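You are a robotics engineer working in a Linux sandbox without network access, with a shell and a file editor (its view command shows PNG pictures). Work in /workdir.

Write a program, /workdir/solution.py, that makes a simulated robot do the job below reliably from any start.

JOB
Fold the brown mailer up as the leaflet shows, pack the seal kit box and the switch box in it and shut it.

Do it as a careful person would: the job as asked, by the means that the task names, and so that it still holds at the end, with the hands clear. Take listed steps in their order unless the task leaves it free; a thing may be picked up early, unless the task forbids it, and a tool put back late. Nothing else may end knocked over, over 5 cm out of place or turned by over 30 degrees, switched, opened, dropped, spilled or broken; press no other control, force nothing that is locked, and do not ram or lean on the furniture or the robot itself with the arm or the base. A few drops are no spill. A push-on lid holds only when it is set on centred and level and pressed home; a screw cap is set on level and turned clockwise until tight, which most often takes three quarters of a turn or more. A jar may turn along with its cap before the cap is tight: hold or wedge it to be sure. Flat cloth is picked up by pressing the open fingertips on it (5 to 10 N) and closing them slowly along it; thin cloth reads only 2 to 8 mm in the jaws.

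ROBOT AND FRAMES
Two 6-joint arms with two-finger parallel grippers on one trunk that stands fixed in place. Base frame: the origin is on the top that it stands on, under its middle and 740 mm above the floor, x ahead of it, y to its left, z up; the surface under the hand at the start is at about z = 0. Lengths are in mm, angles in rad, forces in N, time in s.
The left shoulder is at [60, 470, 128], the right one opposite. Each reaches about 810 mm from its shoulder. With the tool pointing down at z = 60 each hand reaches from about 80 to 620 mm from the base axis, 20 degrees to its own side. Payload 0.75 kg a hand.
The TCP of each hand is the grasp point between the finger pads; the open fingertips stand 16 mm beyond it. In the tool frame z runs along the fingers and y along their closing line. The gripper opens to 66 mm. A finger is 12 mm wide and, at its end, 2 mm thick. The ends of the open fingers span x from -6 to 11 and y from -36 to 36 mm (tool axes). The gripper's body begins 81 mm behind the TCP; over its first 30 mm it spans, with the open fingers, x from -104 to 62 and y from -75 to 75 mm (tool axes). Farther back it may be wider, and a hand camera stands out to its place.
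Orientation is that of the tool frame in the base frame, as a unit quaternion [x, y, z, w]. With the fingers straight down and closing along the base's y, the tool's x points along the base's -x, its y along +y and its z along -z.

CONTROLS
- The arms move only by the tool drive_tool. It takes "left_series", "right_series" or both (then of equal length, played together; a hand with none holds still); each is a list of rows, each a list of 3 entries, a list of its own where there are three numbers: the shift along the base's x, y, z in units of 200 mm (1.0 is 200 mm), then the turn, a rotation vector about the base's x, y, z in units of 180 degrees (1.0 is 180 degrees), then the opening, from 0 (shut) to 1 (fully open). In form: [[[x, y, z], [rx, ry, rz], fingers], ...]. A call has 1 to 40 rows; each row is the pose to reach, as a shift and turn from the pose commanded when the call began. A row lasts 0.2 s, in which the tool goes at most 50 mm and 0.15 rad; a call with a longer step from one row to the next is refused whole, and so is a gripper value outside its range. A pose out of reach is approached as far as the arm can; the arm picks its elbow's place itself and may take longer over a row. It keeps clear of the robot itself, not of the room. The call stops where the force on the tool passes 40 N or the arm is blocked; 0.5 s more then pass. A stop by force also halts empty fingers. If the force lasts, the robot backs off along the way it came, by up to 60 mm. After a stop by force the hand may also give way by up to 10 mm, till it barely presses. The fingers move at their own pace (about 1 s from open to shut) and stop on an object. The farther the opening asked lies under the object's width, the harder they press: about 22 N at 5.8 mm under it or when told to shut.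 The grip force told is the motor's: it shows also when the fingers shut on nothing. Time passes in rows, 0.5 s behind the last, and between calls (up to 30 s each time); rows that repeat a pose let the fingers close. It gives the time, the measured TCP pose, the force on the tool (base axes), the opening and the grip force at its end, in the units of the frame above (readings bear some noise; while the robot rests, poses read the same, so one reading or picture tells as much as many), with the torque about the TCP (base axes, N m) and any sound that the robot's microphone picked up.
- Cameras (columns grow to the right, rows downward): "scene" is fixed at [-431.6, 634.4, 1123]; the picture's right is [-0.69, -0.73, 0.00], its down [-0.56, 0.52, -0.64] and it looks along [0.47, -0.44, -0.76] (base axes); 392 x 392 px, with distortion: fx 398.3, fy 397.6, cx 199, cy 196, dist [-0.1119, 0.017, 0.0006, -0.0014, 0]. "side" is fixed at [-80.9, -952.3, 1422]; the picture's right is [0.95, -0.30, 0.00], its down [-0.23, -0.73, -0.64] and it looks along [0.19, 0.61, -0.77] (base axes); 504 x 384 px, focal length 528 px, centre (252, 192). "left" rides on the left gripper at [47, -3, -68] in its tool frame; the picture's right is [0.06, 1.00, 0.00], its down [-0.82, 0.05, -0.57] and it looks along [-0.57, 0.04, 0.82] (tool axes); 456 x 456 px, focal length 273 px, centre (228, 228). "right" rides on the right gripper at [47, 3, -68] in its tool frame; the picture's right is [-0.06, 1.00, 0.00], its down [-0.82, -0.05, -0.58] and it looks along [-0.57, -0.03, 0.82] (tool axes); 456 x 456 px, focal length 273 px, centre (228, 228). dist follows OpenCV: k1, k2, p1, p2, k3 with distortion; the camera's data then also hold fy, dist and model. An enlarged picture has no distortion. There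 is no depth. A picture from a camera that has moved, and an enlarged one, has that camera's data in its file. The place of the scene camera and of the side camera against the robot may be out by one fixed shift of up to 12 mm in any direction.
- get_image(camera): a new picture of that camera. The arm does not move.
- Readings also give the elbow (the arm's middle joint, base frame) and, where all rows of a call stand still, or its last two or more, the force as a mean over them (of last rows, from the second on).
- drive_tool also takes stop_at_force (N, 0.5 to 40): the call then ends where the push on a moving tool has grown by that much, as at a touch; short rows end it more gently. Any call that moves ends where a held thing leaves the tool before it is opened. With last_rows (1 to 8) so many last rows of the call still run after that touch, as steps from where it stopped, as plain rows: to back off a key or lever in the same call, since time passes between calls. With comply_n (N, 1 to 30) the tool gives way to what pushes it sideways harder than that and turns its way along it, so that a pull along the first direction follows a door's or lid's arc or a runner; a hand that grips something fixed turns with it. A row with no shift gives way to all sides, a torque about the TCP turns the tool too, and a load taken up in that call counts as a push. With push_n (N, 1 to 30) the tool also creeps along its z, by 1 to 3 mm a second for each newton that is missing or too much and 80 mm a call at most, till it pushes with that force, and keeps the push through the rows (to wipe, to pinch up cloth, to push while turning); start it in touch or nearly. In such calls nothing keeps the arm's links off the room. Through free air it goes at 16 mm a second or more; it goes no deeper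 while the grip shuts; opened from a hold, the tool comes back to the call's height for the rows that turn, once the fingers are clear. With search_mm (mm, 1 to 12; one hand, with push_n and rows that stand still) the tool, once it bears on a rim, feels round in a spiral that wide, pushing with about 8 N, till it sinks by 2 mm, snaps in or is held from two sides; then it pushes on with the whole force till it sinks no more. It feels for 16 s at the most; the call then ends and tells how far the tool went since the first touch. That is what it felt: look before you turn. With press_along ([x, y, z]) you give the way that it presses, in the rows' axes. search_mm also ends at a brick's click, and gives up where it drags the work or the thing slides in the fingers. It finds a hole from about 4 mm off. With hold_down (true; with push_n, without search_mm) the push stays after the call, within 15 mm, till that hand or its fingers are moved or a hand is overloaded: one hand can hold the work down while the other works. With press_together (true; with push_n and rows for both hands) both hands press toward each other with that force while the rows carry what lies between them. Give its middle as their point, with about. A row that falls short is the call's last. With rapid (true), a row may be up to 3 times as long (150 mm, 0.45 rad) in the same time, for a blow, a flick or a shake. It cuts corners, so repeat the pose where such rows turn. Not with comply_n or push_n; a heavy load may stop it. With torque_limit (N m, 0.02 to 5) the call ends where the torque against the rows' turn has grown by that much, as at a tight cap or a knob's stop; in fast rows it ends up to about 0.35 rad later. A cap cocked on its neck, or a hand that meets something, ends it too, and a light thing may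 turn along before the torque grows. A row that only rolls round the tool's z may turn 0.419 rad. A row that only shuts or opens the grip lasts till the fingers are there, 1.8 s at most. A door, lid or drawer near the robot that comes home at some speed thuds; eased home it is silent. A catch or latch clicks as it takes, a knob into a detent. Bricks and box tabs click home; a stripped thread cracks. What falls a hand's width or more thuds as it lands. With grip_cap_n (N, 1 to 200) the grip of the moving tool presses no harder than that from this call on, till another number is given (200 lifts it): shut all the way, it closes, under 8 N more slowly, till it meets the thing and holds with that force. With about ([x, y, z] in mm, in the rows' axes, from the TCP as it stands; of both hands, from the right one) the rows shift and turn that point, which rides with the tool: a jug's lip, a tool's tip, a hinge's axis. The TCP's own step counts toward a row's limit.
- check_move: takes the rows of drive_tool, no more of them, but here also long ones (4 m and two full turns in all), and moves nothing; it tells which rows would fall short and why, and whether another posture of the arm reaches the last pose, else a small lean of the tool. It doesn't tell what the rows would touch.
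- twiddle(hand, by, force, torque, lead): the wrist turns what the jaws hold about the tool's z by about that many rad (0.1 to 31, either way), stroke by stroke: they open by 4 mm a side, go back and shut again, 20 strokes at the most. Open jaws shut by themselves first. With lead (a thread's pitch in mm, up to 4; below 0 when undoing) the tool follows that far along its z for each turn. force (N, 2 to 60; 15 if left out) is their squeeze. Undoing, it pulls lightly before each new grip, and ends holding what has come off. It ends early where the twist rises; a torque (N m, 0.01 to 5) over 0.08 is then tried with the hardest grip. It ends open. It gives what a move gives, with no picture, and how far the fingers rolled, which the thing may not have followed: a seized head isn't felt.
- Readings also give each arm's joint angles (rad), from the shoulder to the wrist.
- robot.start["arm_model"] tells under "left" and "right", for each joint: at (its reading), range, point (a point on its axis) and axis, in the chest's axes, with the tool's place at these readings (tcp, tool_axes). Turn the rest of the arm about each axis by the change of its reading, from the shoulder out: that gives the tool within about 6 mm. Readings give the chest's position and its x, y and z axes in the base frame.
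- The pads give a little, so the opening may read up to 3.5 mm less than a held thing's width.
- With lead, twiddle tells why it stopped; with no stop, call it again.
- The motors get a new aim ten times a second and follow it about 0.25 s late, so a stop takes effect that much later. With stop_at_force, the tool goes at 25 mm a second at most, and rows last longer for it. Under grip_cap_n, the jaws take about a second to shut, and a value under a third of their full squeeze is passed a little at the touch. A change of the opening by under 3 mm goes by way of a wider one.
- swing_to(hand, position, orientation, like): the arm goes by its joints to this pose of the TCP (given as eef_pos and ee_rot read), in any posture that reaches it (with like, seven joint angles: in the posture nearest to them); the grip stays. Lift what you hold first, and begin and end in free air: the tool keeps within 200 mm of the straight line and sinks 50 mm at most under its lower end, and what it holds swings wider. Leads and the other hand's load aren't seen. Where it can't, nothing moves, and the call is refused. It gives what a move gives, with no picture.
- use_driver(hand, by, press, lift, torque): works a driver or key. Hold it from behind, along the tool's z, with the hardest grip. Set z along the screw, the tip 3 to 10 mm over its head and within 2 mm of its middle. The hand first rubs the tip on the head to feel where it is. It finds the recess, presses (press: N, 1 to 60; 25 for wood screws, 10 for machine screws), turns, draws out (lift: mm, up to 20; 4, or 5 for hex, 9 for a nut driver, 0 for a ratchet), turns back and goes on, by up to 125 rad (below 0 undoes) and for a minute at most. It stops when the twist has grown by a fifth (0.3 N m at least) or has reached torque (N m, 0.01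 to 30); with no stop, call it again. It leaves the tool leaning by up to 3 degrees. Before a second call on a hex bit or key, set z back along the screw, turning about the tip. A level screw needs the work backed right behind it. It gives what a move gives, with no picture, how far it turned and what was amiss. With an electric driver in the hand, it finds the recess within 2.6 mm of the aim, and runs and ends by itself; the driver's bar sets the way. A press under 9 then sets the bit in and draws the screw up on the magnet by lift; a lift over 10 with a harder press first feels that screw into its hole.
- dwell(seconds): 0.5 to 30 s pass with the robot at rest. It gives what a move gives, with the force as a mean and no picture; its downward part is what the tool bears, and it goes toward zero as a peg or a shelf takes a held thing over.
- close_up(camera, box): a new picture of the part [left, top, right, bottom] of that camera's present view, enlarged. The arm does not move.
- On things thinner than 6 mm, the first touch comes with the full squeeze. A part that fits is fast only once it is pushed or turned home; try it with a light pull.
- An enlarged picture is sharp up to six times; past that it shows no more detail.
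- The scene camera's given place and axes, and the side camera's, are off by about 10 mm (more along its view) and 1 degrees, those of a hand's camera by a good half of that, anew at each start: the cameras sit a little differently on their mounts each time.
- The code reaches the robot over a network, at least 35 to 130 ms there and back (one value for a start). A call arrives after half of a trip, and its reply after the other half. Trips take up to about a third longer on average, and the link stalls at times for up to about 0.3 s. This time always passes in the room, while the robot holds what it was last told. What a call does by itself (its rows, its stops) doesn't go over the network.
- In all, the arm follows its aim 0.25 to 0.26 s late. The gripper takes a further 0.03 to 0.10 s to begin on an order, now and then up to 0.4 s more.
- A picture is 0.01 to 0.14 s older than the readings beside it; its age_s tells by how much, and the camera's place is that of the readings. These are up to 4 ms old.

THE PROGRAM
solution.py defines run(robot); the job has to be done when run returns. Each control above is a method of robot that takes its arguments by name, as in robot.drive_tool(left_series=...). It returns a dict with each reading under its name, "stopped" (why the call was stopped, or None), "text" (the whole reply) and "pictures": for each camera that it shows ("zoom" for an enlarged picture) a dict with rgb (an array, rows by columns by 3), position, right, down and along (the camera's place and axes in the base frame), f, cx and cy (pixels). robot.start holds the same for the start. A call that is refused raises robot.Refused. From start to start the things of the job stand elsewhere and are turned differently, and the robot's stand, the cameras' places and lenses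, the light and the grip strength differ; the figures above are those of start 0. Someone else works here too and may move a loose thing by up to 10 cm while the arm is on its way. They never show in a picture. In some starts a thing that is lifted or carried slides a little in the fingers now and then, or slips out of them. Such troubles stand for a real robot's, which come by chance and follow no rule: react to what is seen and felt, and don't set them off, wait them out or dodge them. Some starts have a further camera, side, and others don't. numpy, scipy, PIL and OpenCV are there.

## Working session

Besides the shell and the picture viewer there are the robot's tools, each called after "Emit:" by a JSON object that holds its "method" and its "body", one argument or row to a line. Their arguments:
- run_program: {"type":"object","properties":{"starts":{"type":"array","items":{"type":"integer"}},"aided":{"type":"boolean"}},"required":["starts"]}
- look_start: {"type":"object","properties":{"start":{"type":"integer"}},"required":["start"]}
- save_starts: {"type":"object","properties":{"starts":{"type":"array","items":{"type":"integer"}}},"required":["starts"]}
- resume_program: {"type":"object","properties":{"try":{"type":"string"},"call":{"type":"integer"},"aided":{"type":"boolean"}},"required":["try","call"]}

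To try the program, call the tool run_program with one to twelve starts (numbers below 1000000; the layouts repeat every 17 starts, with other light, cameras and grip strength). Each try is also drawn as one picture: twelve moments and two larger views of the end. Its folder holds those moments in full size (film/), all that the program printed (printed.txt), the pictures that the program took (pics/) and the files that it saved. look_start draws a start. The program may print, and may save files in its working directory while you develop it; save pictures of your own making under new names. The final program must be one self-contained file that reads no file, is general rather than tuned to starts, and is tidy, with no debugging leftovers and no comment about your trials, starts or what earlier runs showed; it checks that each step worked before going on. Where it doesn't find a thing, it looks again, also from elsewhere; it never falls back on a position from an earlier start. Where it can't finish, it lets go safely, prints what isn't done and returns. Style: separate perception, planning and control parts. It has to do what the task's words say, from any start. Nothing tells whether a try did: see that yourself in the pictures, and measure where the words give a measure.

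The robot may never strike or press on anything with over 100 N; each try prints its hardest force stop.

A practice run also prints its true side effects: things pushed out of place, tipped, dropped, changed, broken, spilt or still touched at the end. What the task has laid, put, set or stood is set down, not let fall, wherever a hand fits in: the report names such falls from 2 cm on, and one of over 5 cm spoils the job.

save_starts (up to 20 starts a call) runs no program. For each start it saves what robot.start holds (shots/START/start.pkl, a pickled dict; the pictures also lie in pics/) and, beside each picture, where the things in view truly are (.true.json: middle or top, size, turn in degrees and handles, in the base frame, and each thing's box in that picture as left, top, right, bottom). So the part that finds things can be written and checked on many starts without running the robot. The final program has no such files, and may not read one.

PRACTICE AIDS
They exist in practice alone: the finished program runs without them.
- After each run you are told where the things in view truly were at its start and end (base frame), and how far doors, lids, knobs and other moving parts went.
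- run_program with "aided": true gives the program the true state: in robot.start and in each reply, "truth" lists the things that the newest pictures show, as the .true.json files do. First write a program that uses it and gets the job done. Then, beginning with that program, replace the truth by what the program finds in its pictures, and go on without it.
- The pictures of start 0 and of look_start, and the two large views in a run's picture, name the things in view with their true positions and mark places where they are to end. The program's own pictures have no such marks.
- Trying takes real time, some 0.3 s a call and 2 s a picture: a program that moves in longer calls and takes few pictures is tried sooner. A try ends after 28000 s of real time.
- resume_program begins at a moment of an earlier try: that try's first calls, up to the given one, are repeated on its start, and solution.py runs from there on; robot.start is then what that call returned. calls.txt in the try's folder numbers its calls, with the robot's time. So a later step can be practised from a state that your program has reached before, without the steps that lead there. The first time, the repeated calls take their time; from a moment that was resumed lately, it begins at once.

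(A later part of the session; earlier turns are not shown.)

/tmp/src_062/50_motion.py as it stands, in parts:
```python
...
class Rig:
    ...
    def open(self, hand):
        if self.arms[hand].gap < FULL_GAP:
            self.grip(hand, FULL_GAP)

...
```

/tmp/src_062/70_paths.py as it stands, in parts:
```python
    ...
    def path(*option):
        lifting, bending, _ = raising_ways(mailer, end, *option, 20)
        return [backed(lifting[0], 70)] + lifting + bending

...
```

```bash
cd /workdir && cat src/65_eyes.py; ls runs/062_start122/pics | grep png | tr '\n' ' '
```

```text
CAMERA_IN_TOOL = np.array([47.0, 0.0, -68.0])
ARM_ERROR_SPREAD = np.array([0.03, 0.01, 0.01, 0.05, 0.05, 0.05] + [0.01] * 3 + [6] * 3 + [0.005] * 3 + [6, 6, 2])


def camera_of(picture):
    axes = np.column_stack([picture['right'], picture['down'], picture['along']])
    return np.array(picture['position'], float), Rotation.from_matrix(axes).as_matrix()


def view_way(target, distance, elevation, bearing, roll=0.0):
    """The hand's camera looks at a target past the open fingers."""
    body = np.array([cos(elevation) * cos(bearing), cos(elevation) * sin(bearing), sin(elevation)])
    R = aim(body, -UP) @ yawed(roll) @ rot_y(np.radians(24))
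    return way(np.asarray(target) + distance * body, R, FULL_GAP, None, CAMERA_IN_TOOL)


class Eyes:
    """Takes the pictures, and knows where each camera truly is."""

    def __init__(self, rig):
        self.rig, self.planner = rig, rig.planner
        pictures = rig.robot.start['pictures']
        self.whole = {name: pictures[name] for name in ('scene', 'side') if name in pictures}
        self.fixed = {name: camera_of(picture) for name, picture in self.whole.items()}
        self.mounts = {}
        for hand in SIGN:
            (P, R), (position, axes) = linkage(hand, rig.joints(hand))[:2], camera_of(pictures[hand])
            self.mounts[hand] = (R.T @ (position - P), R.T @ axes)

    def hand_camera(self, hand, q, errors):
        (P, R), (offset, axes) = self.rig.arms[hand].pose(q, errors), self.mounts[hand]
        return P + R @ (offset + errors[9:12]), R @ rotation(errors[6:9]) @ axes

    def hand_view(self, hand):
        self.rig.call('dwell', seconds=0.6)
        picture = self.rig.robot.get_image(camera=hand)['pictures'][hand]
        return View(picture, *self.hand_camera(hand, self.rig.joints(hand), self.rig.arms[hand].errors))

    def fixed_view(self, name, points=None):
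        """An enlarged picture of some points, or of all that the camera sees."""
        whole = self.whole[name]
        size = np.array(whole['rgb'].shape[1::-1])
        low, high = np.zeros(2), size
        if points is not None:
            pixels = View(whole, *self.fixed[name]).project(points)
            low, high = np.clip(pixels.min(0) - 20, 0, size - 60), np.clip(pixels.max(0) + 20, 60, size)
        reply = self.rig.robot.close_up(camera=name, box=[int(edge) for edge in (*low, *high)])
        return View(reply['pictures']['zoom'], *self.fixed[name])

    def watch(self, hand, ways, mailer):
        """A picture from the first of the waypoints that the hand has room for."""
        other = self.planner.other_arm(hand)
        rooms = [min(25, *self.planner.margins(hand, [w._replace(mailer=mailer)], False, (), other).values())
                 for w in ways]
        if max(rooms) < 5:
            raise Mishap(f'the {hand} hand has no room to look')
        self.rig.travel(hand, ways[int(np.argmax(rooms))], False, mailer)
        self.rig.open(hand)
        return self.hand_view(hand)

    def survey(self, turn):
        """Pictures of the whole table, with both hands high above it."""
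        views = []
        for bearing in (1.1 + turn, 0.1 + turn):
            for hand in SIGN:
                self.rig.open(hand)
                self.rig.rise(hand, bearing)
            views += [self.hand_view(hand) for hand in SIGN]
            views += [self.fixed_view(name) for name in self.fixed]
        return views

    def calibration_postures(self, hand, blank, count):
        """Postures, as unlike as can be, from which the hand's camera sees much of the blank's outline."""
        arm, other = self.rig.arms[hand], self.planner.other_arm(hand)
        outline = placed_points(panel_frames(blank), EDGE_PANEL, EDGE_POINT)
        outline = outline[np.isinf(first_hits(panel_frames(blank), blank.at(0, 0, 900), outline + 4 * EDGE_OUT @ blank.axes.T)[1])]
        random, postures = np.random.default_rng(0), []
        for _ in range(2500):
            u, v, *pose = random.uniform((-40, -120, 230, 45, 0, -180), (230, 120, 400, 88, 360, 180))
            w = view_way(blank.at(u, v, 0), *pose)
            q = arm.joints(w.P, w.R, False)
            if q is None or abs(q[3]) > 1.7 or not 0.6 < q[2] < 2.4 or w.P[0] < 70:
                continue
            position, axes = self.hand_camera(hand, q, arm.errors)
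            x, y, z = ((outline - position) @ axes).T
            shown = np.count_nonzero((np.abs(x) < 0.8 * z) & (y > -0.8 * z) & (y < 0.7 * z - 1.3 * np.minimum(np.abs(x), 0.6 * z)))
            if shown > 210 and min(self.planner.margins(hand, [w], False, (), other).values()) > 35:
                postures.append(q)
        if len(postures) < count:
            raise Mishap(f'the {hand} hand cannot look at the blank')
        chosen, left = [arm.q], np.array(postures)
        for _ in range(count):
            spacing = np.min([np.linalg.norm((left - q) * (2, 2, 2, 1, 1, 0.6), axis=1) for q in chosen], axis=0)
            chosen.append(left[spacing.argmax()])
        tour = [chosen.pop(0)]
        while chosen:
            tour.append(chosen.pop(int(np.argmin([np.abs(q - tour[-1]).max() for q in chosen]))))
        return tour[1:]

    def solve_arms(self, shots, blank):
        """Set the arms' errors from the cameras' places relative to the blank; gives the blank's true place."""
        def errors(x, hand):
            return x[3:21] if hand == 'left' else x[21:]

        def misses(x):
            moved = Mailer(*x[:3])
            turn, out = blank.axes @ moved.axes.T, []
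            for hand, q, view, whitening in shots:
                position, axes = self.hand_camera(hand, q, errors(x, hand))
                position = blank.at(0, 0, 0) + turn @ (position - moved.at(0, 0, 0))
                out.append(whitening @ np.r_[rotvec(view.axes @ (turn @ axes).T), view.position - position])
            return np.concatenate(out)

        mean = x = np.r_[blank.x, blank.y, blank.yaw, np.zeros(36)]
        for scale in (300, 60, 15, 6, 3):
            x, _ = settle(misses, np.full(6 * len(shots), scale ** 2), x, mean,
                          np.r_[50, 50, 10, ARM_ERROR_SPREAD, ARM_ERROR_SPREAD], scale)
        if np.median(np.abs(misses(x))) > 2.5:
            raise Mishap('the pictures of the blank do not agree')
        for hand, arm in self.rig.arms.items():
            arm.errors = errors(x, hand)
        return Mailer(*x[:3])

    def calibrate(self, attempt):
        """Find the flat blank, and use it as a target to find the errors of arms and cameras."""
        views = self.survey(-0.25 * attempt)
        blank = locate(Mailer(200, 0, 0), views, 450, 180, 8.0)
        self.planner.table = Table(views, blank)
        shots, views = [], []
        for hand in SIGN:
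            for q in self.calibration_postures(hand, blank, 14):
                try:
                    self.rig.travel_to(hand, q, None)
                except Mishap:
                    continue
                view = self.hand_view(hand)
                views.append((hand, self.rig.joints(hand), view))
                information = view.align(blank, 20)
                if information is not None:
                    noise = np.linalg.inv(information) + np.diag([0.001 ** 2] * 3 + [0.3 ** 2] * 3)
                    shots.append((*views[-1], np.linalg.cholesky(np.linalg.inv(noise)).T))
            if sum(shot[0] == hand for shot in shots) < 8:
                raise Mishap(f'the {hand} camera did not see the blank well')
            self.rig.rise(hand, 0.1)
        blank = self.solve_arms(shots, blank)
        for name in list(self.fixed):
            view = self.fixed_view(name, face_points(blank))
            if view.align(blank, 12) is None or np.linalg.norm(view.position - self.fixed[name][0]) > 50:
                del self.fixed[name]
            else:
                self.fixed[name] = (view.position, view.axes)
        for hand, q, view in views:
            view.position, view.axes = self.hand_camera(hand, q, self.rig.arms[hand].errors)
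        views = [view for _, _, view in views] + self.survey(0.0)
        self.planner.table = Table(views, blank)
        return blank, views

    def mailer(self, guesses, doubtful=()):
        """The mailer as it is now; where the pictures are unclear, they are taken again from elsewhere."""
        guess, views = guesses[0], []
        points = face_points(guess)
        target = (*(points[:, :2].min(0) + points[:, :2].max(0)) / 2, 30.0)
        for bearings in ((100, 115, 85, 130, 70, 150), (135, 150, 70, 115, 100, 85), None):
            try:
                for hand, s in SIGN.items() if bearings else ():
                    ways = [view_way(target, distance, elevation, s * bearing)
                            for distance, elevation in ((430, 56), (450, 47), (400, 66)) for bearing in bearings]
                    views.append(self.watch(hand, ways, guess))
                views += [self.fixed_view(name, points) for name in self.fixed] if bearings else self.survey(0.0)
            except Mishap as mishap:
                print(f'looking at the mailer: {mishap}')
                continue
            state = fitted(guesses, views, doubtful)
            if share_found(state, views) > 0.55:
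                return state
        raise Mishap('the mailer is not where or how it should be')

    def has_moved(self, mailer):
        """Whether the fixed cameras show the mailer elsewhere than it was last seen."""
        views = [self.fixed_view(name, face_points(mailer)) for name in self.fixed]
        return bool(views) and is_elsewhere(mailer, views)

    def box(self, guess, mailer):
        """A close look from above at a box that was seen or left at about this place; None if it is not there."""
        hand = 'left' if guess.y > 0 else 'right'
        side = np.degrees(np.arctan2(*(shoulder(hand)[:2] - (guess.x, guess.y))[::-1]))
        ways = [view_way((guess.x, guess.y, guess.floor), 300, elevation, side + turn)
                for elevation in (72, 60, 48) for turn in (0, -30, 30, -60, 60, -110, 110, -150, 150)]
        view = self.watch(hand, ways, mailer)
        offsets = np.arange(-150, 150, 4.0)
        spot = spot_box(guess.name, [view], sheet(guess.x + offsets, guess.y + offsets, 0.0), guess.floor)
        return spot and fit_box(spot, view, mailer)
000_left.png 000_right.png 000_scene.png 000_side.png 007_left.png 009_right.png 010_zoom.png 011_zoom.png 016_left.png 018_right.png 019_zoom.png 020_zoom.png 024_left.png 027_left.png 031_left.png 034_left.png 040_left.png 044_left.png 047_left.png 051_left.png 055_left.png 058_left.png 062_left.png 065_left.png 069_left.png 072_left.png 078_right.png 082_right.png 085_right.png 089_right.png 092_right.png 096_right.png 099_right.png 103_right.png 106_right.png 110_right.png 113_right.png 117_right.png 121_right.png 124_right.png 128_zoom.png 129_zoom.png 133_left.png 136_right.png 137_zoom.png 138_zoom.png 142_left.png 144_right.png 145_zoom.png 146_zoom.png 150_right.png 153_right.png 157_left.png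 160_right.png 161_zoom.png 162_zoom.png 165_right.png 169_right.png 175_right.png 182_right.png 185_right.png 187_left.png 191_right.png 192_zoom.png 193_zoom.png 195_zoom.png 196_zoom.png 224_left.png 227_right.png 228_zoom.png 229_zoom.png 233_zoom.png 234_zoom.png 251_left.png 254_right.png 255_zoom.png 256_zoom.png 258_zoom.png 259_zoom.png 287_left.png 290_right.png 291_zoom.png 292_zoom.png 298_zoom.png 299_zoom.png 313_left.png 319_right.png 320_zoom.png 321_zoom.png 325_zoom.png 326_zoom.png 331_zoom.png 332_zoom.png 346_left.png 350_right.png 351_zoom.png 352_zoom.png 355_zoom.png 356_zoom.png 362_zoom.png 363_zoom.png 377_left.png 381_right.png 382_zoom.png 383_zoom.png 386_zoom.png 387_zoom.png 392_zoom.png 393_zoom.png 407_left.png 411_right.png 412_zoom.png 413_zoom.png 416_zoom.png 417_zoom.png 421_zoom.png 422_zoom.png 437_left.png 441_right.png 442_zoom.png 443_zoom.png 448_zoom.png 449_zoom.png 466_left.png 470_right.png 471_zoom.png 472_zoom.png 477_zoom.png 478_zoom.png 495_left.png 499_right.png 500_zoom.png 501_zoom.png 506_zoom.png 507_zoom.png 511_zoom.png 512_zoom.png 548_left.png 553_right.png 554_zoom.png 555_zoom.png 559_zoom.png 560_zoom.png 564_zoom.png 565_zoom.png 595_left.png 603_right.png 604_zoom.png 605_zoom.png 608_right.png 611_right.png 621_left.png 625_right.png 626_zoom.png 627_zoom.png 630_right.png 634_right.png 640_right.png 646_right.png 648_left.png 652_right.png 653_zoom.png 654_zoom.png 657_right.png 660_right.png 668_right.png 674_right.png 676_left.png 680_right.png 681_zoom.png 682_zoom.png 687_zoom.png 688_zoom.png 692_zoom.png 693_zoom.png 707_left.png 712_right.png 713_zoom.png 714_zoom.png 717_zoom.png 718_zoom.png 722_zoom.png 723_zoom.png 737_left.png 741_right.png 742_zoom.png 743_zoom.png 749_zoom.png 750_zoom.png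 754_zoom.png 755_zoom.png 769_left.png 774_right.png 775_zoom.png 776_zoom.png 782_zoom.png 783_zoom.png 804_left.png 809_right.png 810_zoom.png 811_zoom.png 
```

```bash
cd /workdir && python3 - <<'E'
from PIL import Image, ImageDraw
names=[('122',n) for n in '608_right 611_right 627_zoom 630_right 634_right 640_right'.split()]
import glob,os
l=sorted(os.path.basename(f)[:-4] for f in glob.glob('runs/062_start119/pics/*.png'))
print([n for n in l if 145<int(n[:3])<260])
out=Image.new('RGB',(456*3,456*2))
for i,(s,n) in enumerate(names):
    im=Image.open(f'runs/062_start{s}/pics/{n}.png').convert('RGB').resize((456,456))
    ImageDraw.Draw(im).text((4,4),n,fill=(255,255,0))
    out.paste(im,(i%3*456,i//3*456))
out.save('view/slip_122.png')
E
sed -n 545,580p runs/062_start122/calls.txt | tr '\n' ';'
```

```text
['146_right', '147_zoom', '148_zoom', '151_right', '154_right', '158_left', '161_right', '162_zoom', '163_zoom', '167_right', '170_right', '181_left', '185_right', '186_zoom', '187_zoom', '191_right', '194_right', '200_right', '207_right', '210_right', '213_left', '216_right', '217_zoom', '218_zoom', '221_right', '225_zoom', '226_zoom', '237_right', '240_right', '246_right', '253_right', '256_right', '258_left']
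545 859.0 s swing_to;546 861.2 s swing_to;547 862.8 s swing_to;548 864.2 s swing_to;549 866.4 s drive_tool;550 867.5 s dwell;551 867.5 s get_image;552 867.6 s close_up;553 867.7 s close_up;554 871.8 s swing_to;555 872.9 s dwell;556 872.9 s get_image;557 874.7 s swing_to;558 875.9 s dwell;559 875.9 s get_image;560 878.3 s drive_tool;561 880.2 s drive_tool;562 882.7 s drive_tool;563 883.4 s swing_to;564 884.2 s swing_to;565 885.9 s drive_tool;566 887.3 s drive_tool;567 888.2 s drive_tool;568 889.4 s dwell;569 889.4 s get_image;570 890.8 s swing_to;571 892.8 s drive_tool;572 893.9 s dwell;573 893.9 s get_image;574 894.0 s close_up;575 894.1 s close_up;576 895.9 s swing_to;577 897.1 s dwell;578 897.1 s get_image;579 898.7 s swing_to;580 899.9 s dwell;
```

View /workdir/view/slip_122.png

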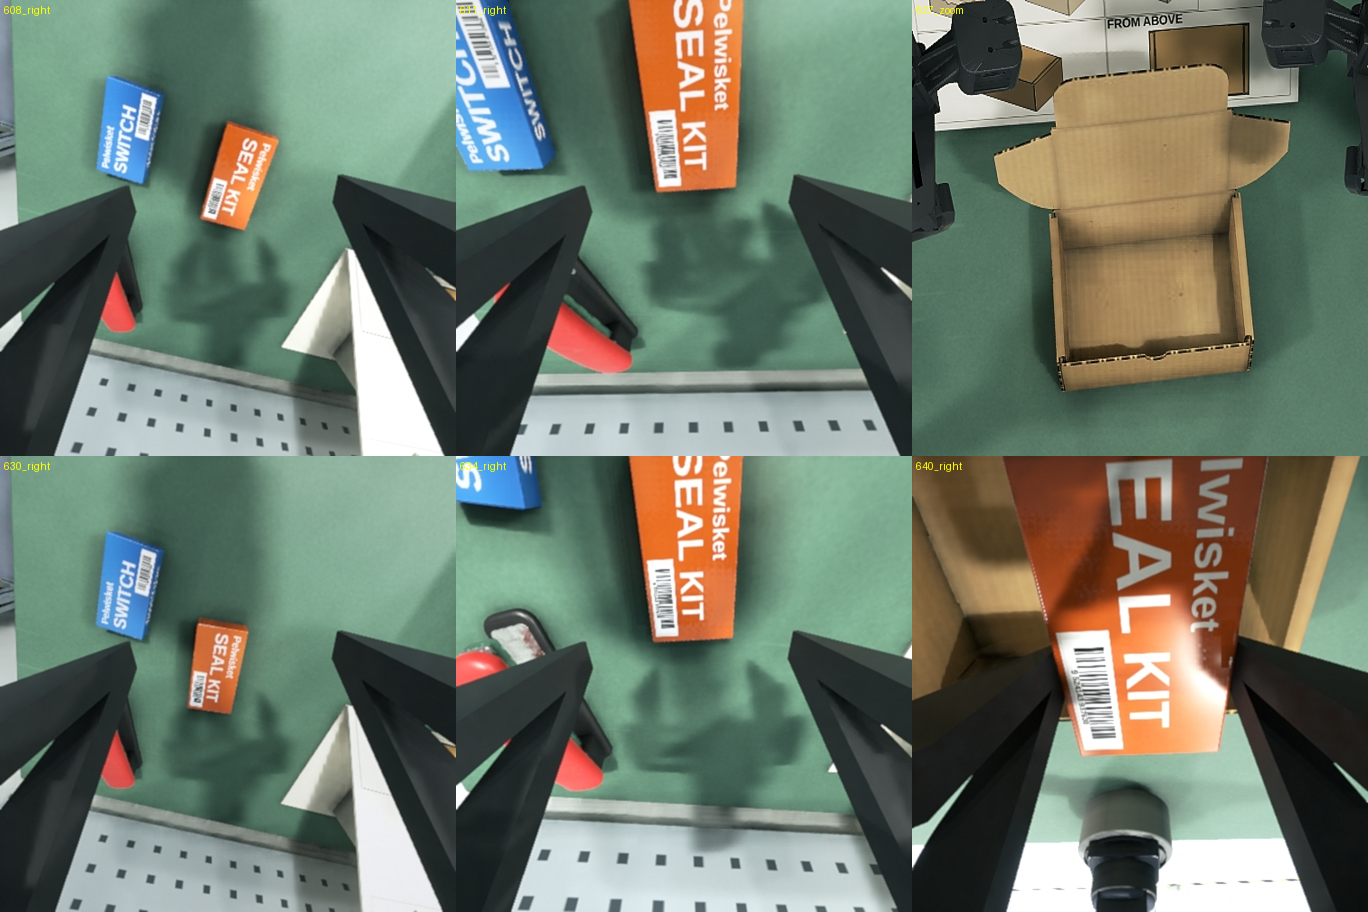

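```bash
cd /workdir && python3 - <<'E'
from PIL import Image, ImageDraw
names=[('119',n) for n in '167_right 170_right 191_right 194_right 200_right 210_right'.split()]
out=Image.new('RGB',(456*3,456*2))
for i,(s,n) in enumerate(names):
    im=Image.open(f'runs/062_start{s}/pics/{n}.png').convert('RGB').resize((456,456))
    ImageDraw.Draw(im).text((4,4),n,fill=(255,255,0))
    out.paste(im,(i%3*456,i//3*456))
out.save('view/slip_119.png')
E
cat runs/062_start119/pics/170_right.json; sed -n 150,175p runs/062_start119/calls.txt | tr '\n' ';'
```

```text
{"position": [141.9, -170.8, 178.4], "right": [-0.2111, -0.9773, 0.019], "down": [-0.8198, 0.1875, 0.5411], "along": [-0.5323, 0.0986, -0.8407], "f": 272.8, "cx": 228.0, "cy": 228.0, "age_s": 0.041}150 154.9 s drive_tool;151 157.5 s drive_tool;152 160.3 s drive_tool;153 161.7 s drive_tool;154 162.6 s drive_tool;155 163.8 s dwell;156 163.8 s get_image;157 165.6 s swing_to;158 167.6 s drive_tool;159 168.7 s dwell;160 168.8 s get_image;161 168.8 s close_up;162 168.8 s close_up;163 171.4 s swing_to;164 172.5 s dwell;165 172.6 s get_image;166 174.8 s swing_to;167 175.9 s dwell;168 175.9 s get_image;169 178.2 s drive_tool;170 180.1 s drive_tool;171 184.7 s drive_tool;172 185.8 s dwell;173 185.8 s get_image;174 188.3 s drive_tool;175 189.8 s drive_tool;
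```

View /workdir/view/slip_119.png

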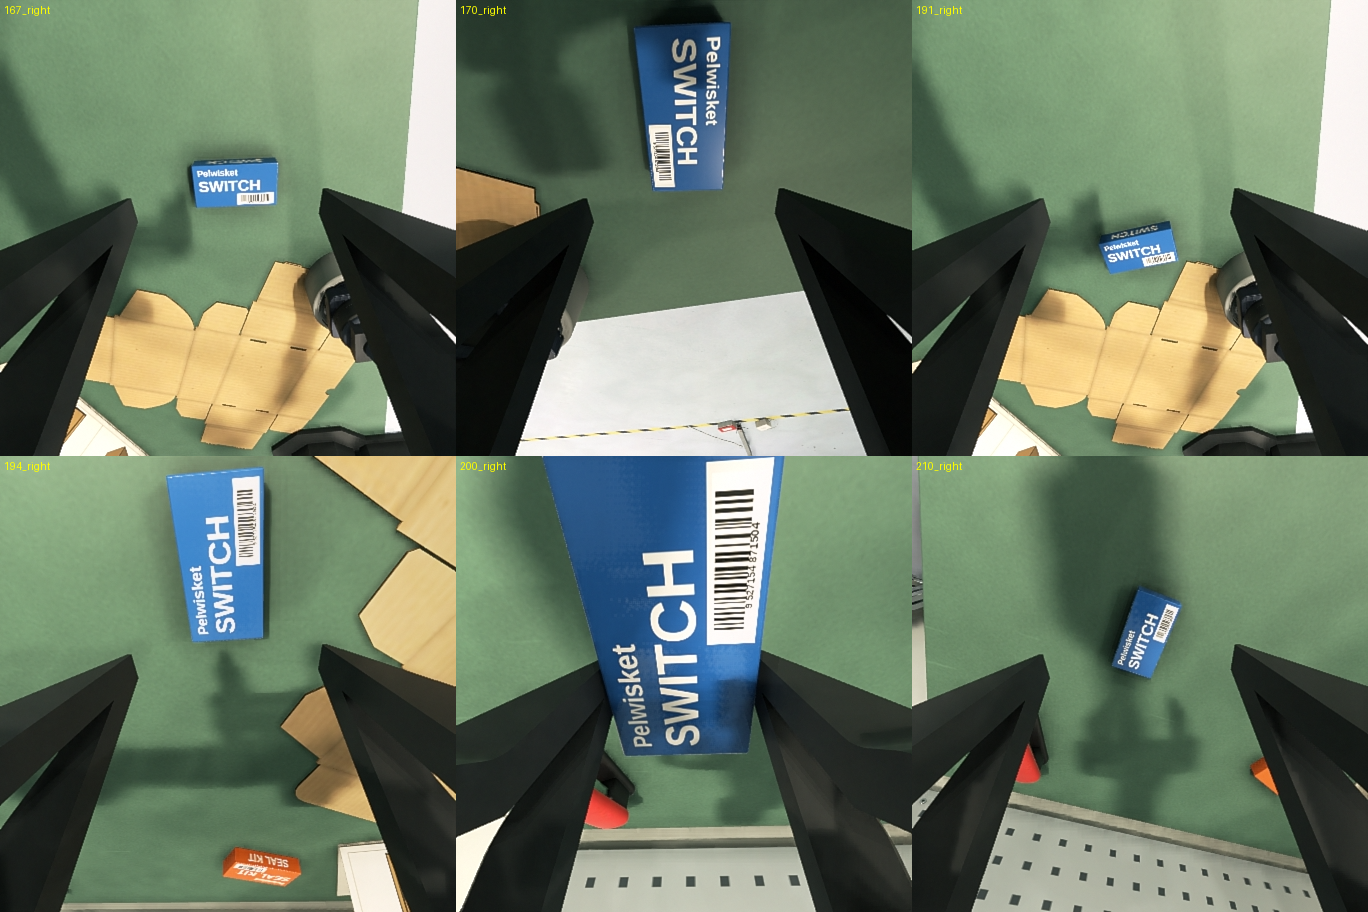

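Emit:
{"method": "run_program", "body": {
  "starts": [120,121,123,125,133,5021,20417,77303,314159,468213,702881,913370]
}}

```text
start 120: the program ran to its end; ended at 1326 s after 752 calls; force stops 0; side effects: none; picture: runs/063_start120/film.png
truly, at the start (base frame, mm): brown mailer middle [82.0, 182.0, 2.0], turned -101.0 degrees; seal kit box middle [326.0, -86.0, 10.0], turned -62.0 degrees; brown mailer inside top [86.0, 181.0, 3.0], turned -101.0 degrees; switch box middle [188.0, -144.0, 11.0], turned 117.0 degrees; brown mailer right lid wing middle [246.0, 35.0, 2.0], turned to 0.0 degrees (shut 90.0, open 0.0); brown mailer tuck flap middle [356.0, 128.0, 2.0], turned to -0.0 degrees (shut 90.0, open 0.0); brown mailer lid middle [268.0, 145.0, 2.0], turned to -0.0 degrees (shut 90.0, open 0.0); brown mailer right back ear middle [150.0, 43.0, 2.0], turned to 0.0 degrees (shut 90.0, open 0.0); brown mailer back wall middle [176.0, 163.0, 2.0], turned to -0.0 degrees (shut 90.0, open 0.0); brown mailer left lid wing middle [290.0, 255.0, 2.0], turned to 0.0 degrees (shut 90.0, open 0.0); mailer leaflet middle [551.0, 142.0, 133.0], turned -89.0 degrees; brown mailer right outer wall middle [56.0, 52.0, 2.0], turned to 0.0 degrees (shut 90.0, open 0.0); brown mailer right wall top middle [49.0, 15.0, 2.0], turned to 0.0 degrees (shut 90.0, open 0.0); brown mailer left back ear middle [198.0, 284.0, 2.0], turned to 0.0 degrees (shut 90.0, open 0.0); brown mailer right inner wall middle [42.0, -21.0, 2.0], turned to 0.0 degrees (shut 90.0, open 0.0); brown mailer left outer wall middle [107.0, 312.0, 2.0], turned to 0.0 degrees (shut 90.0, open 0.0)
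truly, at the end (base frame, mm): brown mailer middle [273.0, 8.0, 2.0], turned -88.0 degrees; seal kit box middle [283.0, -25.0, 13.0], turned -177.0 degrees; brown mailer inside top [277.0, 8.0, 3.0], turned -88.0 degrees; switch box middle [275.0, 36.0, 14.0], turned -178.0 degrees; brown mailer right wall top middle [277.0, -87.0, 70.0], turned to 81.9 degrees (shut 90.0, open 0.0); brown mailer left wall top middle [270.0, 103.0, 70.0], turned to 83.6 degrees (shut 90.0, open 0.0); brown mailer right lid wing middle [277.0, -78.0, 42.0], turned to 91.3 degrees (shut 90.0, open 0.0); brown mailer right front ear middle [243.0, -88.0, 35.0], turned to 89.5 degrees (shut 90.0, open 0.0); brown mailer left lid wing middle [271.0, 95.0, 42.0], turned to 91.0 degrees (shut 90.0, open 0.0); brown mailer right outer wall middle [277.0, -90.0, 36.0], turned to 89.6 degrees (shut 90.0, open 0.0); brown mailer right inner wall middle [277.0, -83.0, 37.0], turned to 97.4 degrees (shut 90.0, open 0.0); brown mailer left outer wall middle [269.0, 107.0, 36.0], turned to 89.6 degrees (shut 90.0, open 0.0); brown mailer left front ear middle [235.0, 102.0, 35.0], turned to 89.5 degrees (shut 90.0, open 0.0); brown mailer left inner wall middle [270.0, 99.0, 37.0], turned to 95.7 degrees (shut 90.0, open 0.0); brown mailer right back ear middle [310.0, -86.0, 34.0], turned to 89.6 degrees (shut 90.0, open 0.0); brown mailer left back ear middle [303.0, 104.0, 34.0], turned to 89.6 degrees (shut 90.0, open 0.0)
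truly, parts that move: brown mailer right lid wing turns from 90 (shut) to 0 (open) degrees: 0 at the start, 0 to 152.8 on the way, 91.3 at the end; brown mailer tuck flap turns from 90 (shut) to 0 (open) degrees: -0 at the start, -30.4 to 105.6 on the way, 88.5 at the end; brown mailer lid turns from 90 (shut) to 0 (open) degrees: -0 at the start, -2.2 to 91.1 on the way, 91.1 at the end; brown mailer right back ear turns from 90 (shut) to 0 (open) degrees: 0 at the start, -2.6 to 130.3 on the way, 89.6 at the end; brown mailer back wall turns from 90 (shut) to 0 (open) degrees: -0 at the start, -0 to 142.5 on the way, 91.1 at the end; brown mailer left lid wing turns from 90 (shut) to 0 (open) degrees: 0 at the start, 0 to 152.3 on the way, 91 at the end; brown mailer right outer wall turns from 90 (shut) to 0 (open) degrees: 0 at the start, -1.7 to 90.4 on the way, 89.6 at the end; brown mailer right wall top turns from 90 (shut) to 0 (open) degrees: 0 at the start, -0.5 to 99.1 on the way, 81.9 at the end

start 121: the program ran to its end; ended at 1416 s after 782 calls; force stops 0; side effects: none; picture: runs/063_start121/film.png
truly, at the start (base frame, mm): brown mailer middle [82.0, 188.0, 2.0], turned -79.0 degrees; seal kit box middle [211.0, -99.0, 10.0], turned 115.0 degrees; switch box middle [132.0, -270.0, 11.0], turned -127.0 degrees; mailer leaflet middle [553.0, 84.0, 133.0], turned -87.0 degrees; brown mailer right lid wing middle [290.0, 115.0, 2.0], turned to 0.0 degrees (shut 90.0, open 0.0); brown mailer lid middle [267.0, 226.0, 2.0], turned to -0.0 degrees (shut 90.0, open 0.0); brown mailer right back ear middle [198.0, 87.0, 2.0], turned to 0.0 degrees (shut 90.0, open 0.0); brown mailer tuck flap middle [356.0, 243.0,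 2.0], turned to -0.0 degrees (shut 90.0, open 0.0); brown mailer right inner wall middle [122.0, -14.0, 2.0], turned to 0.0 degrees (shut 90.0, open 0.0); brown mailer back wall middle [175.0, 207.0, 2.0], turned to -0.0 degrees (shut 90.0, open 0.0); brown mailer left lid wing middle [246.0, 336.0, 2.0], turned to 0.0 degrees (shut 90.0, open 0.0); brown mailer right wall top middle [115.0, 22.0, 2.0], turned to 0.0 degrees (shut 90.0, open 0.0); brown mailer right outer wall middle [108.0, 58.0, 2.0], turned to 0.0 degrees (shut 90.0, open 0.0); brown mailer left back ear middle [150.0, 327.0, 2.0], turned to 0.0 degrees (shut 90.0, open 0.0); brown mailer left outer wall middle [55.0, 318.0, 2.0], turned to 0.0 degrees (shut 90.0, open 0.0); brown mailer left wall top middle [48.0, 355.0, 2.0], turned to 0.0 degrees (shut 90.0, open 0.0)
truly, at the end (base frame, mm): brown mailer middle [280.0, -4.0, 2.0], turned -91.0 degrees; seal kit box middle [284.0, -40.0, 13.0], turned 179.0 degrees; brown mailer inside top [284.0, -4.0, 3.0], turned -91.0 degrees; switch box middle [285.0, 25.0, 14.0], turned -1.0 degrees; brown mailer left wall top middle [282.0, 91.0, 70.0], turned to 82.7 degrees (shut 90.0, open 0.0); brown mailer right wall top middle [278.0, -99.0, 70.0], turned to 85.6 degrees (shut 90.0, open 0.0); brown mailer left lid wing middle [283.0, 83.0, 42.0], turned to 90.1 degrees (shut 90.0, open 0.0); brown mailer right lid wing middle [279.0, -90.0, 42.0], turned to 91.3 degrees (shut 90.0, open 0.0); brown mailer left front ear middle [247.0, 92.0, 35.0], turned to 89.5 degrees (shut 90.0, open 0.0); brown mailer left outer wall middle [282.0, 95.0, 36.0], turned to 89.6 degrees (shut 90.0, open 0.0); brown mailer left inner wall middle [282.0, 87.0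, 37.0], turned to 96.6 degrees (shut 90.0, open 0.0); brown mailer right front ear middle [243.0, -98.0, 35.0], turned to 89.5 degrees (shut 90.0, open 0.0); brown mailer right outer wall middle [278.0, -102.0, 36.0], turned to 89.6 degrees (shut 90.0, open 0.0); brown mailer right inner wall middle [279.0, -95.0, 37.0], turned to 93.8 degrees (shut 90.0, open 0.0); brown mailer left back ear middle [316.0, 90.0, 34.0], turned to 89.6 degrees (shut 90.0, open 0.0); brown mailer right back ear middle [312.0, -100.0, 34.0], turned to 89.6 degrees (shut 90.0, open 0.0)
truly, parts that move: brown mailer right lid wing turns from 90 (shut) to 0 (open) degrees: 0 at the start, 0 to 152.7 on the way, 91.3 at the end; brown mailer lid turns from 90 (shut) to 0 (open) degrees: -0 at the start, -2.4 to 91.2 on the way, 91.1 at the end; brown mailer right back ear turns from 90 (shut) to 0 (open) degrees: 0 at the start, -13.9 to 130.2 on the way, 89.6 at the end; brown mailer tuck flap turns from 90 (shut) to 0 (open) degrees: -0 at the start, -29 to 106.6 on the way, 88.5 at the end; brown mailer right inner wall turns from 90 (shut) to 0 (open) degrees: 0 at the start, -0.1 to 107.1 on the way, 93.8 at the end; brown mailer back wall turns from 90 (shut) to 0 (open) degrees: -0 at the start, -0 to 142.6 on the way, 91.1 at the end; brown mailer left lid wing turns from 90 (shut) to 0 (open) degrees: 0 at the start, 0 to 150.7 on the way, 90.1 at the end; brown mailer right wall top turns from 90 (shut) to 0 (open) degrees: 0 at the start, -0.5 to 99.2 on the way, 85.6 at the end

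start 123: the program ran to its end; ended at 1254 s after 750 calls; force stops 0; side effects: none; picture: runs/063_start123/film.png
truly, at the start (base frame, mm): brown mailer middle [162.0, 155.0, 2.0], turned -86.0 degrees; seal kit box middle [463.0, -213.0, 10.0], turned 146.0 degrees; brown mailer inside top [166.0, 155.0, 3.0], turned -86.0 degrees; switch box middle [209.0, -170.0, 11.0], turned -57.0 degrees; brown mailer lid middle [351.0, 169.0, 2.0], turned to -0.0 degrees (shut 90.0, open 0.0); brown mailer tuck flap middle [441.0, 176.0, 2.0], turned to -0.0 degrees (shut 90.0, open 0.0); brown mailer left lid wing middle [343.0, 281.0, 2.0], turned to 0.0 degrees (shut 90.0, open 0.0); brown mailer right lid wing middle [360.0, 57.0, 2.0], turned to 0.0 degrees (shut 90.0, open 0.0); brown mailer back wall middle [257.0, 162.0, 2.0], turned to -0.0 degrees (shut 90.0, open 0.0); mailer leaflet middle [592.0, 127.0, 133.0], turned -91.0 degrees; brown mailer left back ear middle [247.0, 284.0, 2.0], turned to 0.0 degrees (shut 90.0, open 0.0); brown mailer right back ear middle [265.0, 40.0, 2.0], turned to 0.0 degrees (shut 90.0, open 0.0); brown mailer right inner wall middle [177.0, -51.0, 2.0], turned to 0.0 degrees (shut 90.0, open 0.0); brown mailer left outer wall middle [152.0, 287.0, 2.0], turned to 0.0 degrees (shut 90.0, open 0.0); brown mailer right wall top middle [175.0, -15.0, 2.0], turned to 0.0 degrees (shut 90.0, open 0.0); brown mailer right outer wall middle [172.0, 23.0, 2.0], turned to 0.0 degrees (shut 90.0, open 0.0)
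truly, at the end (base frame, mm): brown mailer middle [265.0, -10.0, 2.0], turned -96.0 degrees; seal kit box middle [268.0, -44.0, 13.0], turned -6.0 degrees; switch box middle [271.0, 18.0, 14.0], turned -6.0 degrees; brown mailer left wall top middle [274.0, 84.0, 70.0], turned to 82.8 degrees (shut 90.0, open 0.0); brown mailer right wall top middle [255.0, -105.0, 70.0], turned to 81.2 degrees (shut 90.0, open 0.0); brown mailer left front ear middle [237.0, 88.0, 37.0], turned to 89.8 degrees (shut 90.0, open 0.0); brown mailer left lid wing middle [274.0, 76.0, 42.0], turned to 90.9 degrees (shut 90.0, open 0.0); brown mailer right lid wing middle [257.0, -97.0, 42.0], turned to 91.2 degrees (shut 90.0, open 0.0); brown mailer left outer wall middle [275.0, 88.0, 36.0], turned to 89.6 degrees (shut 90.0, open 0.0); brown mailer left inner wall middle [274.0, 80.0, 37.0], turned to 96.5 degrees (shut 90.0, open 0.0); brown mailer right front ear middle [218.0, -101.0, 37.0], turned to 89.5 degrees (shut 90.0, open 0.0); brown mailer right outer wall middle [255.0, -108.0, 36.0], turned to 89.7 degrees (shut 90.0, open 0.0); brown mailer right inner wall middle [256.0, -101.0, 37.0], turned to 98.2 degrees (shut 90.0, open 0.0); brown mailer left back ear middle [307.0, 81.0, 34.0], turned to 89.6 degrees (shut 90.0, open 0.0); brown mailer lid middle [265.0, -10.0, 67.0], turned to 91.1 degrees (shut 90.0, open 0.0); brown mailer front wall middle [200.0, -4.0, 35.0], turned to 83.9 degrees (shut 90.0, open 0.0)
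truly, parts that move: brown mailer lid turns from 90 (shut) to 0 (open) degrees: -0 at the start, -2.8 to 91.1 on the way, 91.1 at the end; brown mailer tuck flap turns from 90 (shut) to 0 (open) degrees: -0 at the start, -29.8 to 112.7 on the way, 88.4 at the end; brown mailer left lid wing turns from 90 (shut) to 0 (open) degrees: 0 at the start, -1.1 to 152.3 on the way, 90.9 at the end; brown mailer right lid wing turns from 90 (shut) to 0 (open) degrees: 0 at the start, 0 to 152.6 on the way, 91.2 at the end; brown mailer back wall turns from 90 (shut) to 0 (open) degrees: -0 at the start, -0 to 143.1 on the way, 91.1 at the end; brown mailer left back ear turns from 90 (shut) to 0 (open) degrees: 0 at the start, -14.7 to 130.1 on the way, 89.6 at the end; brown mailer right back ear turns from 90 (shut) to 0 (open) degrees: 0 at the start, -14.8 to 130 on the way, 89.6 at the end; brown mailer right inner wall turns from 90 (shut) to 0 (open) degrees: 0 at the start, -0.1 to 109.3 on the way, 98.2 at the end

start 125: the program ran to its end; ended at 1347 s after 802 calls; force stops 1, the hardest at 40 N; side effects: none; picture: runs/063_start125/film.png
truly, at the start (base frame, mm): brown mailer middle [112.0, 167.0, 2.0], turned -105.0 degrees; seal kit box middle [366.0, -305.0, 10.0], turned 7.0 degrees; brown mailer inside top [116.0, 166.0, 3.0], turned -105.0 degrees; switch box middle [299.0, -63.0, 11.0], turned 157.0 degrees; brown mailer right lid wing middle [267.0, 10.0, 2.0], turned to 0.0 degrees (shut 90.0, open 0.0); brown mailer tuck flap middle [382.0, 96.0, 2.0], turned to -0.0 degrees (shut 90.0, open 0.0); brown mailer right back ear middle [172.0, 24.0, 2.0], turned to 0.0 degrees (shut 90.0, open 0.0); brown mailer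 lid middle [295.0, 119.0, 2.0], turned to -0.0 degrees (shut 90.0, open 0.0); brown mailer left lid wing middle [324.0, 227.0, 2.0], turned to 0.0 degrees (shut 90.0, open 0.0); brown mailer left back ear middle [234.0, 261.0, 2.0], turned to 0.0 degrees (shut 90.0, open 0.0); mailer leaflet middle [527.0, 259.0, 133.0], turned -93.0 degrees; brown mailer back wall middle [204.0, 142.0, 2.0], turned to -0.0 degrees (shut 90.0, open 0.0); brown mailer left outer wall middle [146.0, 295.0, 2.0], turned to 0.0 degrees (shut 90.0, open 0.0); brown mailer left wall top middle [155.0, 331.0, 2.0], turned to 0.0 degrees (shut 90.0, open 0.0); brown mailer right wall top middle [69.0, 3.0, 2.0], turned to 0.0 degrees (shut 90.0, open 0.0); brown mailer right inner wall middle [59.0, -33.0, 2.0], turned to 0.0 degrees (shut 90.0, open 0.0)
truly, at the end (base frame, mm): brown mailer middle [272.0, -8.0, 2.0], turned -91.0 degrees; seal kit box middle [274.0, -41.0, 13.0], turned 180.0 degrees; brown mailer inside top [276.0, -8.0, 3.0], turned -91.0 degrees; switch box middle [278.0, 21.0, 14.0], turned -1.0 degrees; brown mailer left wall top middle [273.0, 87.0, 70.0], turned to 82.5 degrees (shut 90.0, open 0.0); brown mailer right wall top middle [271.0, -103.0, 70.0], turned to 81.1 degrees (shut 90.0, open 0.0); brown mailer left lid wing middle [274.0, 79.0, 42.0], turned to 89.9 degrees (shut 90.0, open 0.0); brown mailer left front ear middle [237.0, 88.0, 36.0], turned to 89.5 degrees (shut 90.0, open 0.0); brown mailer left outer wall middle [274.0, 91.0, 36.0], turned to 89.6 degrees (shut 90.0, open 0.0); brown mailer left inner wall middle [273.0, 83.0, 37.0], turned to 96.8 degrees (shut 90.0, open 0.0); brown mailer right lid wing middle [272.0, -95.0, 42.0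], turned to 90.6 degrees (shut 90.0, open 0.0); brown mailer right front ear middle [235.0, -103.0, 36.0], turned to 89.5 degrees (shut 90.0, open 0.0); brown mailer right outer wall middle [271.0, -106.0, 36.0], turned to 89.7 degrees (shut 90.0, open 0.0); brown mailer right inner wall middle [271.0, -99.0, 37.0], turned to 98.3 degrees (shut 90.0, open 0.0); brown mailer left back ear middle [307.0, 87.0, 34.0], turned to 89.6 degrees (shut 90.0, open 0.0); brown mailer right back ear middle [304.0, -104.0, 34.0], turned to 89.6 degrees (shut 90.0, open 0.0)
truly, parts that move: brown mailer right lid wing turns from 90 (shut) to 0 (open) degrees: 0 at the start, -1.1 to 151.7 on the way, 90.6 at the end; brown mailer tuck flap turns from 90 (shut) to 0 (open) degrees: -0 at the start, -25.1 to 105.3 on the way, 88.5 at the end; brown mailer right back ear turns from 90 (shut) to 0 (open) degrees: 0 at the start, -1.7 to 130 on the way, 89.6 at the end; brown mailer lid turns from 90 (shut) to 0 (open) degrees: -0 at the start, -5.7 to 91.1 on the way, 91.1 at the end; brown mailer left lid wing turns from 90 (shut) to 0 (open) degrees: 0 at the start, 0 to 150.6 on the way, 89.9 at the end; brown mailer left back ear turns from 90 (shut) to 0 (open) degrees: 0 at the start, -11 to 130.9 on the way, 89.6 at the end; brown mailer back wall turns from 90 (shut) to 0 (open) degrees: -0 at the start, -0 to 141 on the way, 91.1 at the end; brown mailer left outer wall turns from 90 (shut) to 0 (open) degrees: 0 at the start, -1.9 to 90.4 on the way, 89.6 at the end
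clearing the seal kit box away: the seal kit box is not in the fingers
rolling the left wall: stopped in row 2 (right hand): the force on the tool passed its limit at 40 N (the readings are from after the stop); the commanded pose is now the measured one

start 133: the program ran to its end; ended at 1469 s after 871 calls; force stops 0; side effects: none; picture: runs/063_start133/film.png
truly, at the start (base frame, mm): brown mailer middle [252.0, -17.0, 2.0], turned 58.0 degrees; seal kit box middle [119.0, 280.0, 10.0], turned 3.0 degrees; brown mailer inside top [248.0, -15.0, 3.0], turned 58.0 degrees; switch box middle [182.0, 430.0, 11.0], turned 98.0 degrees; brown mailer left front ear middle [266.0, -171.0, 2.0], turned to -0.0 degrees (shut 90.0, open 0.0); brown mailer right inner wall middle [362.0, 158.0, 2.0], turned to 0.0 degrees (shut 90.0, open 0.0); brown mailer left inner wall middle [142.0, -192.0, 2.0], turned to 0.0 degrees (shut 90.0, open 0.0); brown mailer right wall top middle [342.0, 127.0, 2.0], turned to 0.0 degrees (shut 90.0, open 0.0); brown mailer right back ear middle [237.0, 137.0, 2.0], turned to 0.0 degrees (shut 90.0, open 0.0); brown mailer right lid wing middle [151.0, 180.0, 2.0], turned to 0.0 degrees (shut 90.0, open 0.0); brown mailer left wall top middle [161.0, -161.0, 2.0], turned to 0.0 degrees (shut 90.0, open 0.0)
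truly, at the end (base frame, mm): brown mailer middle [276.0, -8.0, 2.0], turned -91.0 degrees; seal kit box middle [276.0, 23.0, 13.0], turned 179.0 degrees; brown mailer inside top [280.0, -8.0, 3.0], turned -91.0 degrees; switch box middle [283.0, -39.0, 14.0], turned -2.0 degrees; brown mailer left wall top middle [277.0, 88.0, 70.0], turned to 86.5 degrees (shut 90.0, open 0.0); brown mailer right wall top middle [274.0, -103.0, 70.0], turned to 81.4 degrees (shut 90.0, open 0.0); brown mailer left lid wing middle [278.0, 79.0, 42.0], turned to 91.2 degrees (shut 90.0, open 0.0); brown mailer left front ear middle [242.0, 88.0, 36.0], turned to 89.5 degrees (shut 90.0, open 0.0); brown mailer left outer wall middle [277.0, 91.0, 36.0], turned to 89.6 degrees (shut 90.0, open 0.0); brown mailer right lid wing middle [275.0, -94.0, 42.0], turned to 92.0 degrees (shut 90.0, open 0.0); brown mailer left inner wall middle [277.0, 84.0, 36.0], turned to 92.9 degrees (shut 90.0, open 0.0); brown mailer right front ear middle [238.0, -102.0, 36.0], turned to 89.5 degrees (shut 90.0, open 0.0); brown mailer right outer wall middle [274.0, -106.0, 36.0], turned to 89.7 degrees (shut 90.0, open 0.0); brown mailer right inner wall middle [274.0, -99.0, 37.0], turned to 97.9 degrees (shut 90.0, open 0.0); brown mailer left back ear middle [310.0, 87.0, 34.0], turned to 89.6 degrees (shut 90.0, open 0.0); brown mailer right back ear middle [307.0, -103.0, 34.0], turned to 89.6 degrees (shut 90.0, open 0.0)
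truly, parts that move: brown mailer left front ear turns from 90 (shut) to 0 (open) degrees: -0 at the start, -14 to 143.4 on the way, 89.5 at the end; brown mailer right inner wall turns from 90 (shut) to 0 (open) degrees: 0 at the start, 0 to 109.1 on the way, 97.9 at the end; brown mailer left inner wall turns from 90 (shut) to 0 (open) degrees: 0 at the start, -0.1 to 109.5 on the way, 92.9 at the end; brown mailer right wall top turns from 90 (shut) to 0 (open) degrees: 0 at the start, -0.5 to 99 on the way, 81.4 at the end; brown mailer right back ear turns from 90 (shut) to 0 (open) degrees: 0 at the start, -14.6 to 130.4 on the way, 89.6 at the end; brown mailer right lid wing turns from 90 (shut) to 0 (open) degrees: 0 at the start, -0.1 to 154 on the way, 92 at the end; brown mailer left wall top turns from 90 (shut) to 0 (open) degrees: 0 at the start, -0.6 to 99 on the way, 86.5 at the end; brown mailer lid turns from 90 (shut) to 0 (open) degrees: -0 at the start, -1.4 to 91.1 on the way, 91.1 at the end
clearing the seal kit box away: stopped in row 11 (left hand): the held thing left the tool; the commanded pose is now the measured one
packing the seal kit box: the seal kit box is not in the fingers

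start 5021: the program ran to its end; ended at 1317 s after 785 calls; force stops 0; side effects: none; picture: runs/063_start5021/film.png
truly, at the start (base frame, mm): brown mailer middle [112.0, 167.0, 2.0], turned -105.0 degrees; seal kit box middle [366.0, -305.0, 10.0], turned 7.0 degrees; brown mailer inside top [116.0, 166.0, 3.0], turned -105.0 degrees; switch box middle [299.0, -63.0, 11.0], turned 157.0 degrees; brown mailer right lid wing middle [267.0, 10.0, 2.0], turned to 0.0 degrees (shut 90.0, open 0.0); brown mailer lid middle [295.0, 119.0, 2.0], turned to -0.0 degrees (shut 90.0, open 0.0); brown mailer tuck flap middle [382.0, 96.0, 2.0], turned to -0.0 degrees (shut 90.0, open 0.0); brown mailer left lid wing middle [324.0, 227.0, 2.0], turned to 0.0 degrees (shut 90.0, open 0.0); mailer leaflet middle [527.0, 259.0, 133.0], turned -93.0 degrees; brown mailer right back ear middle [172.0, 24.0, 2.0], turned to 0.0 degrees (shut 90.0, open 0.0); brown mailer back wall middle [204.0, 142.0, 2.0], turned to -0.0 degrees (shut 90.0, open 0.0); brown mailer left back ear middle [234.0, 261.0, 2.0], turned to 0.0 degrees (shut 90.0, open 0.0); brown mailer left outer wall middle [146.0, 295.0, 2.0], turned to 0.0 degrees (shut 90.0, open 0.0); brown mailer right wall top middle [69.0, 3.0, 2.0], turned to 0.0 degrees (shut 90.0, open 0.0); brown mailer right outer wall middle [78.0, 39.0, 2.0], turned to 0.0 degrees (shut 90.0, open 0.0); brown mailer right inner wall middle [59.0, -33.0, 2.0], turned to 0.0 degrees (shut 90.0, open 0.0)
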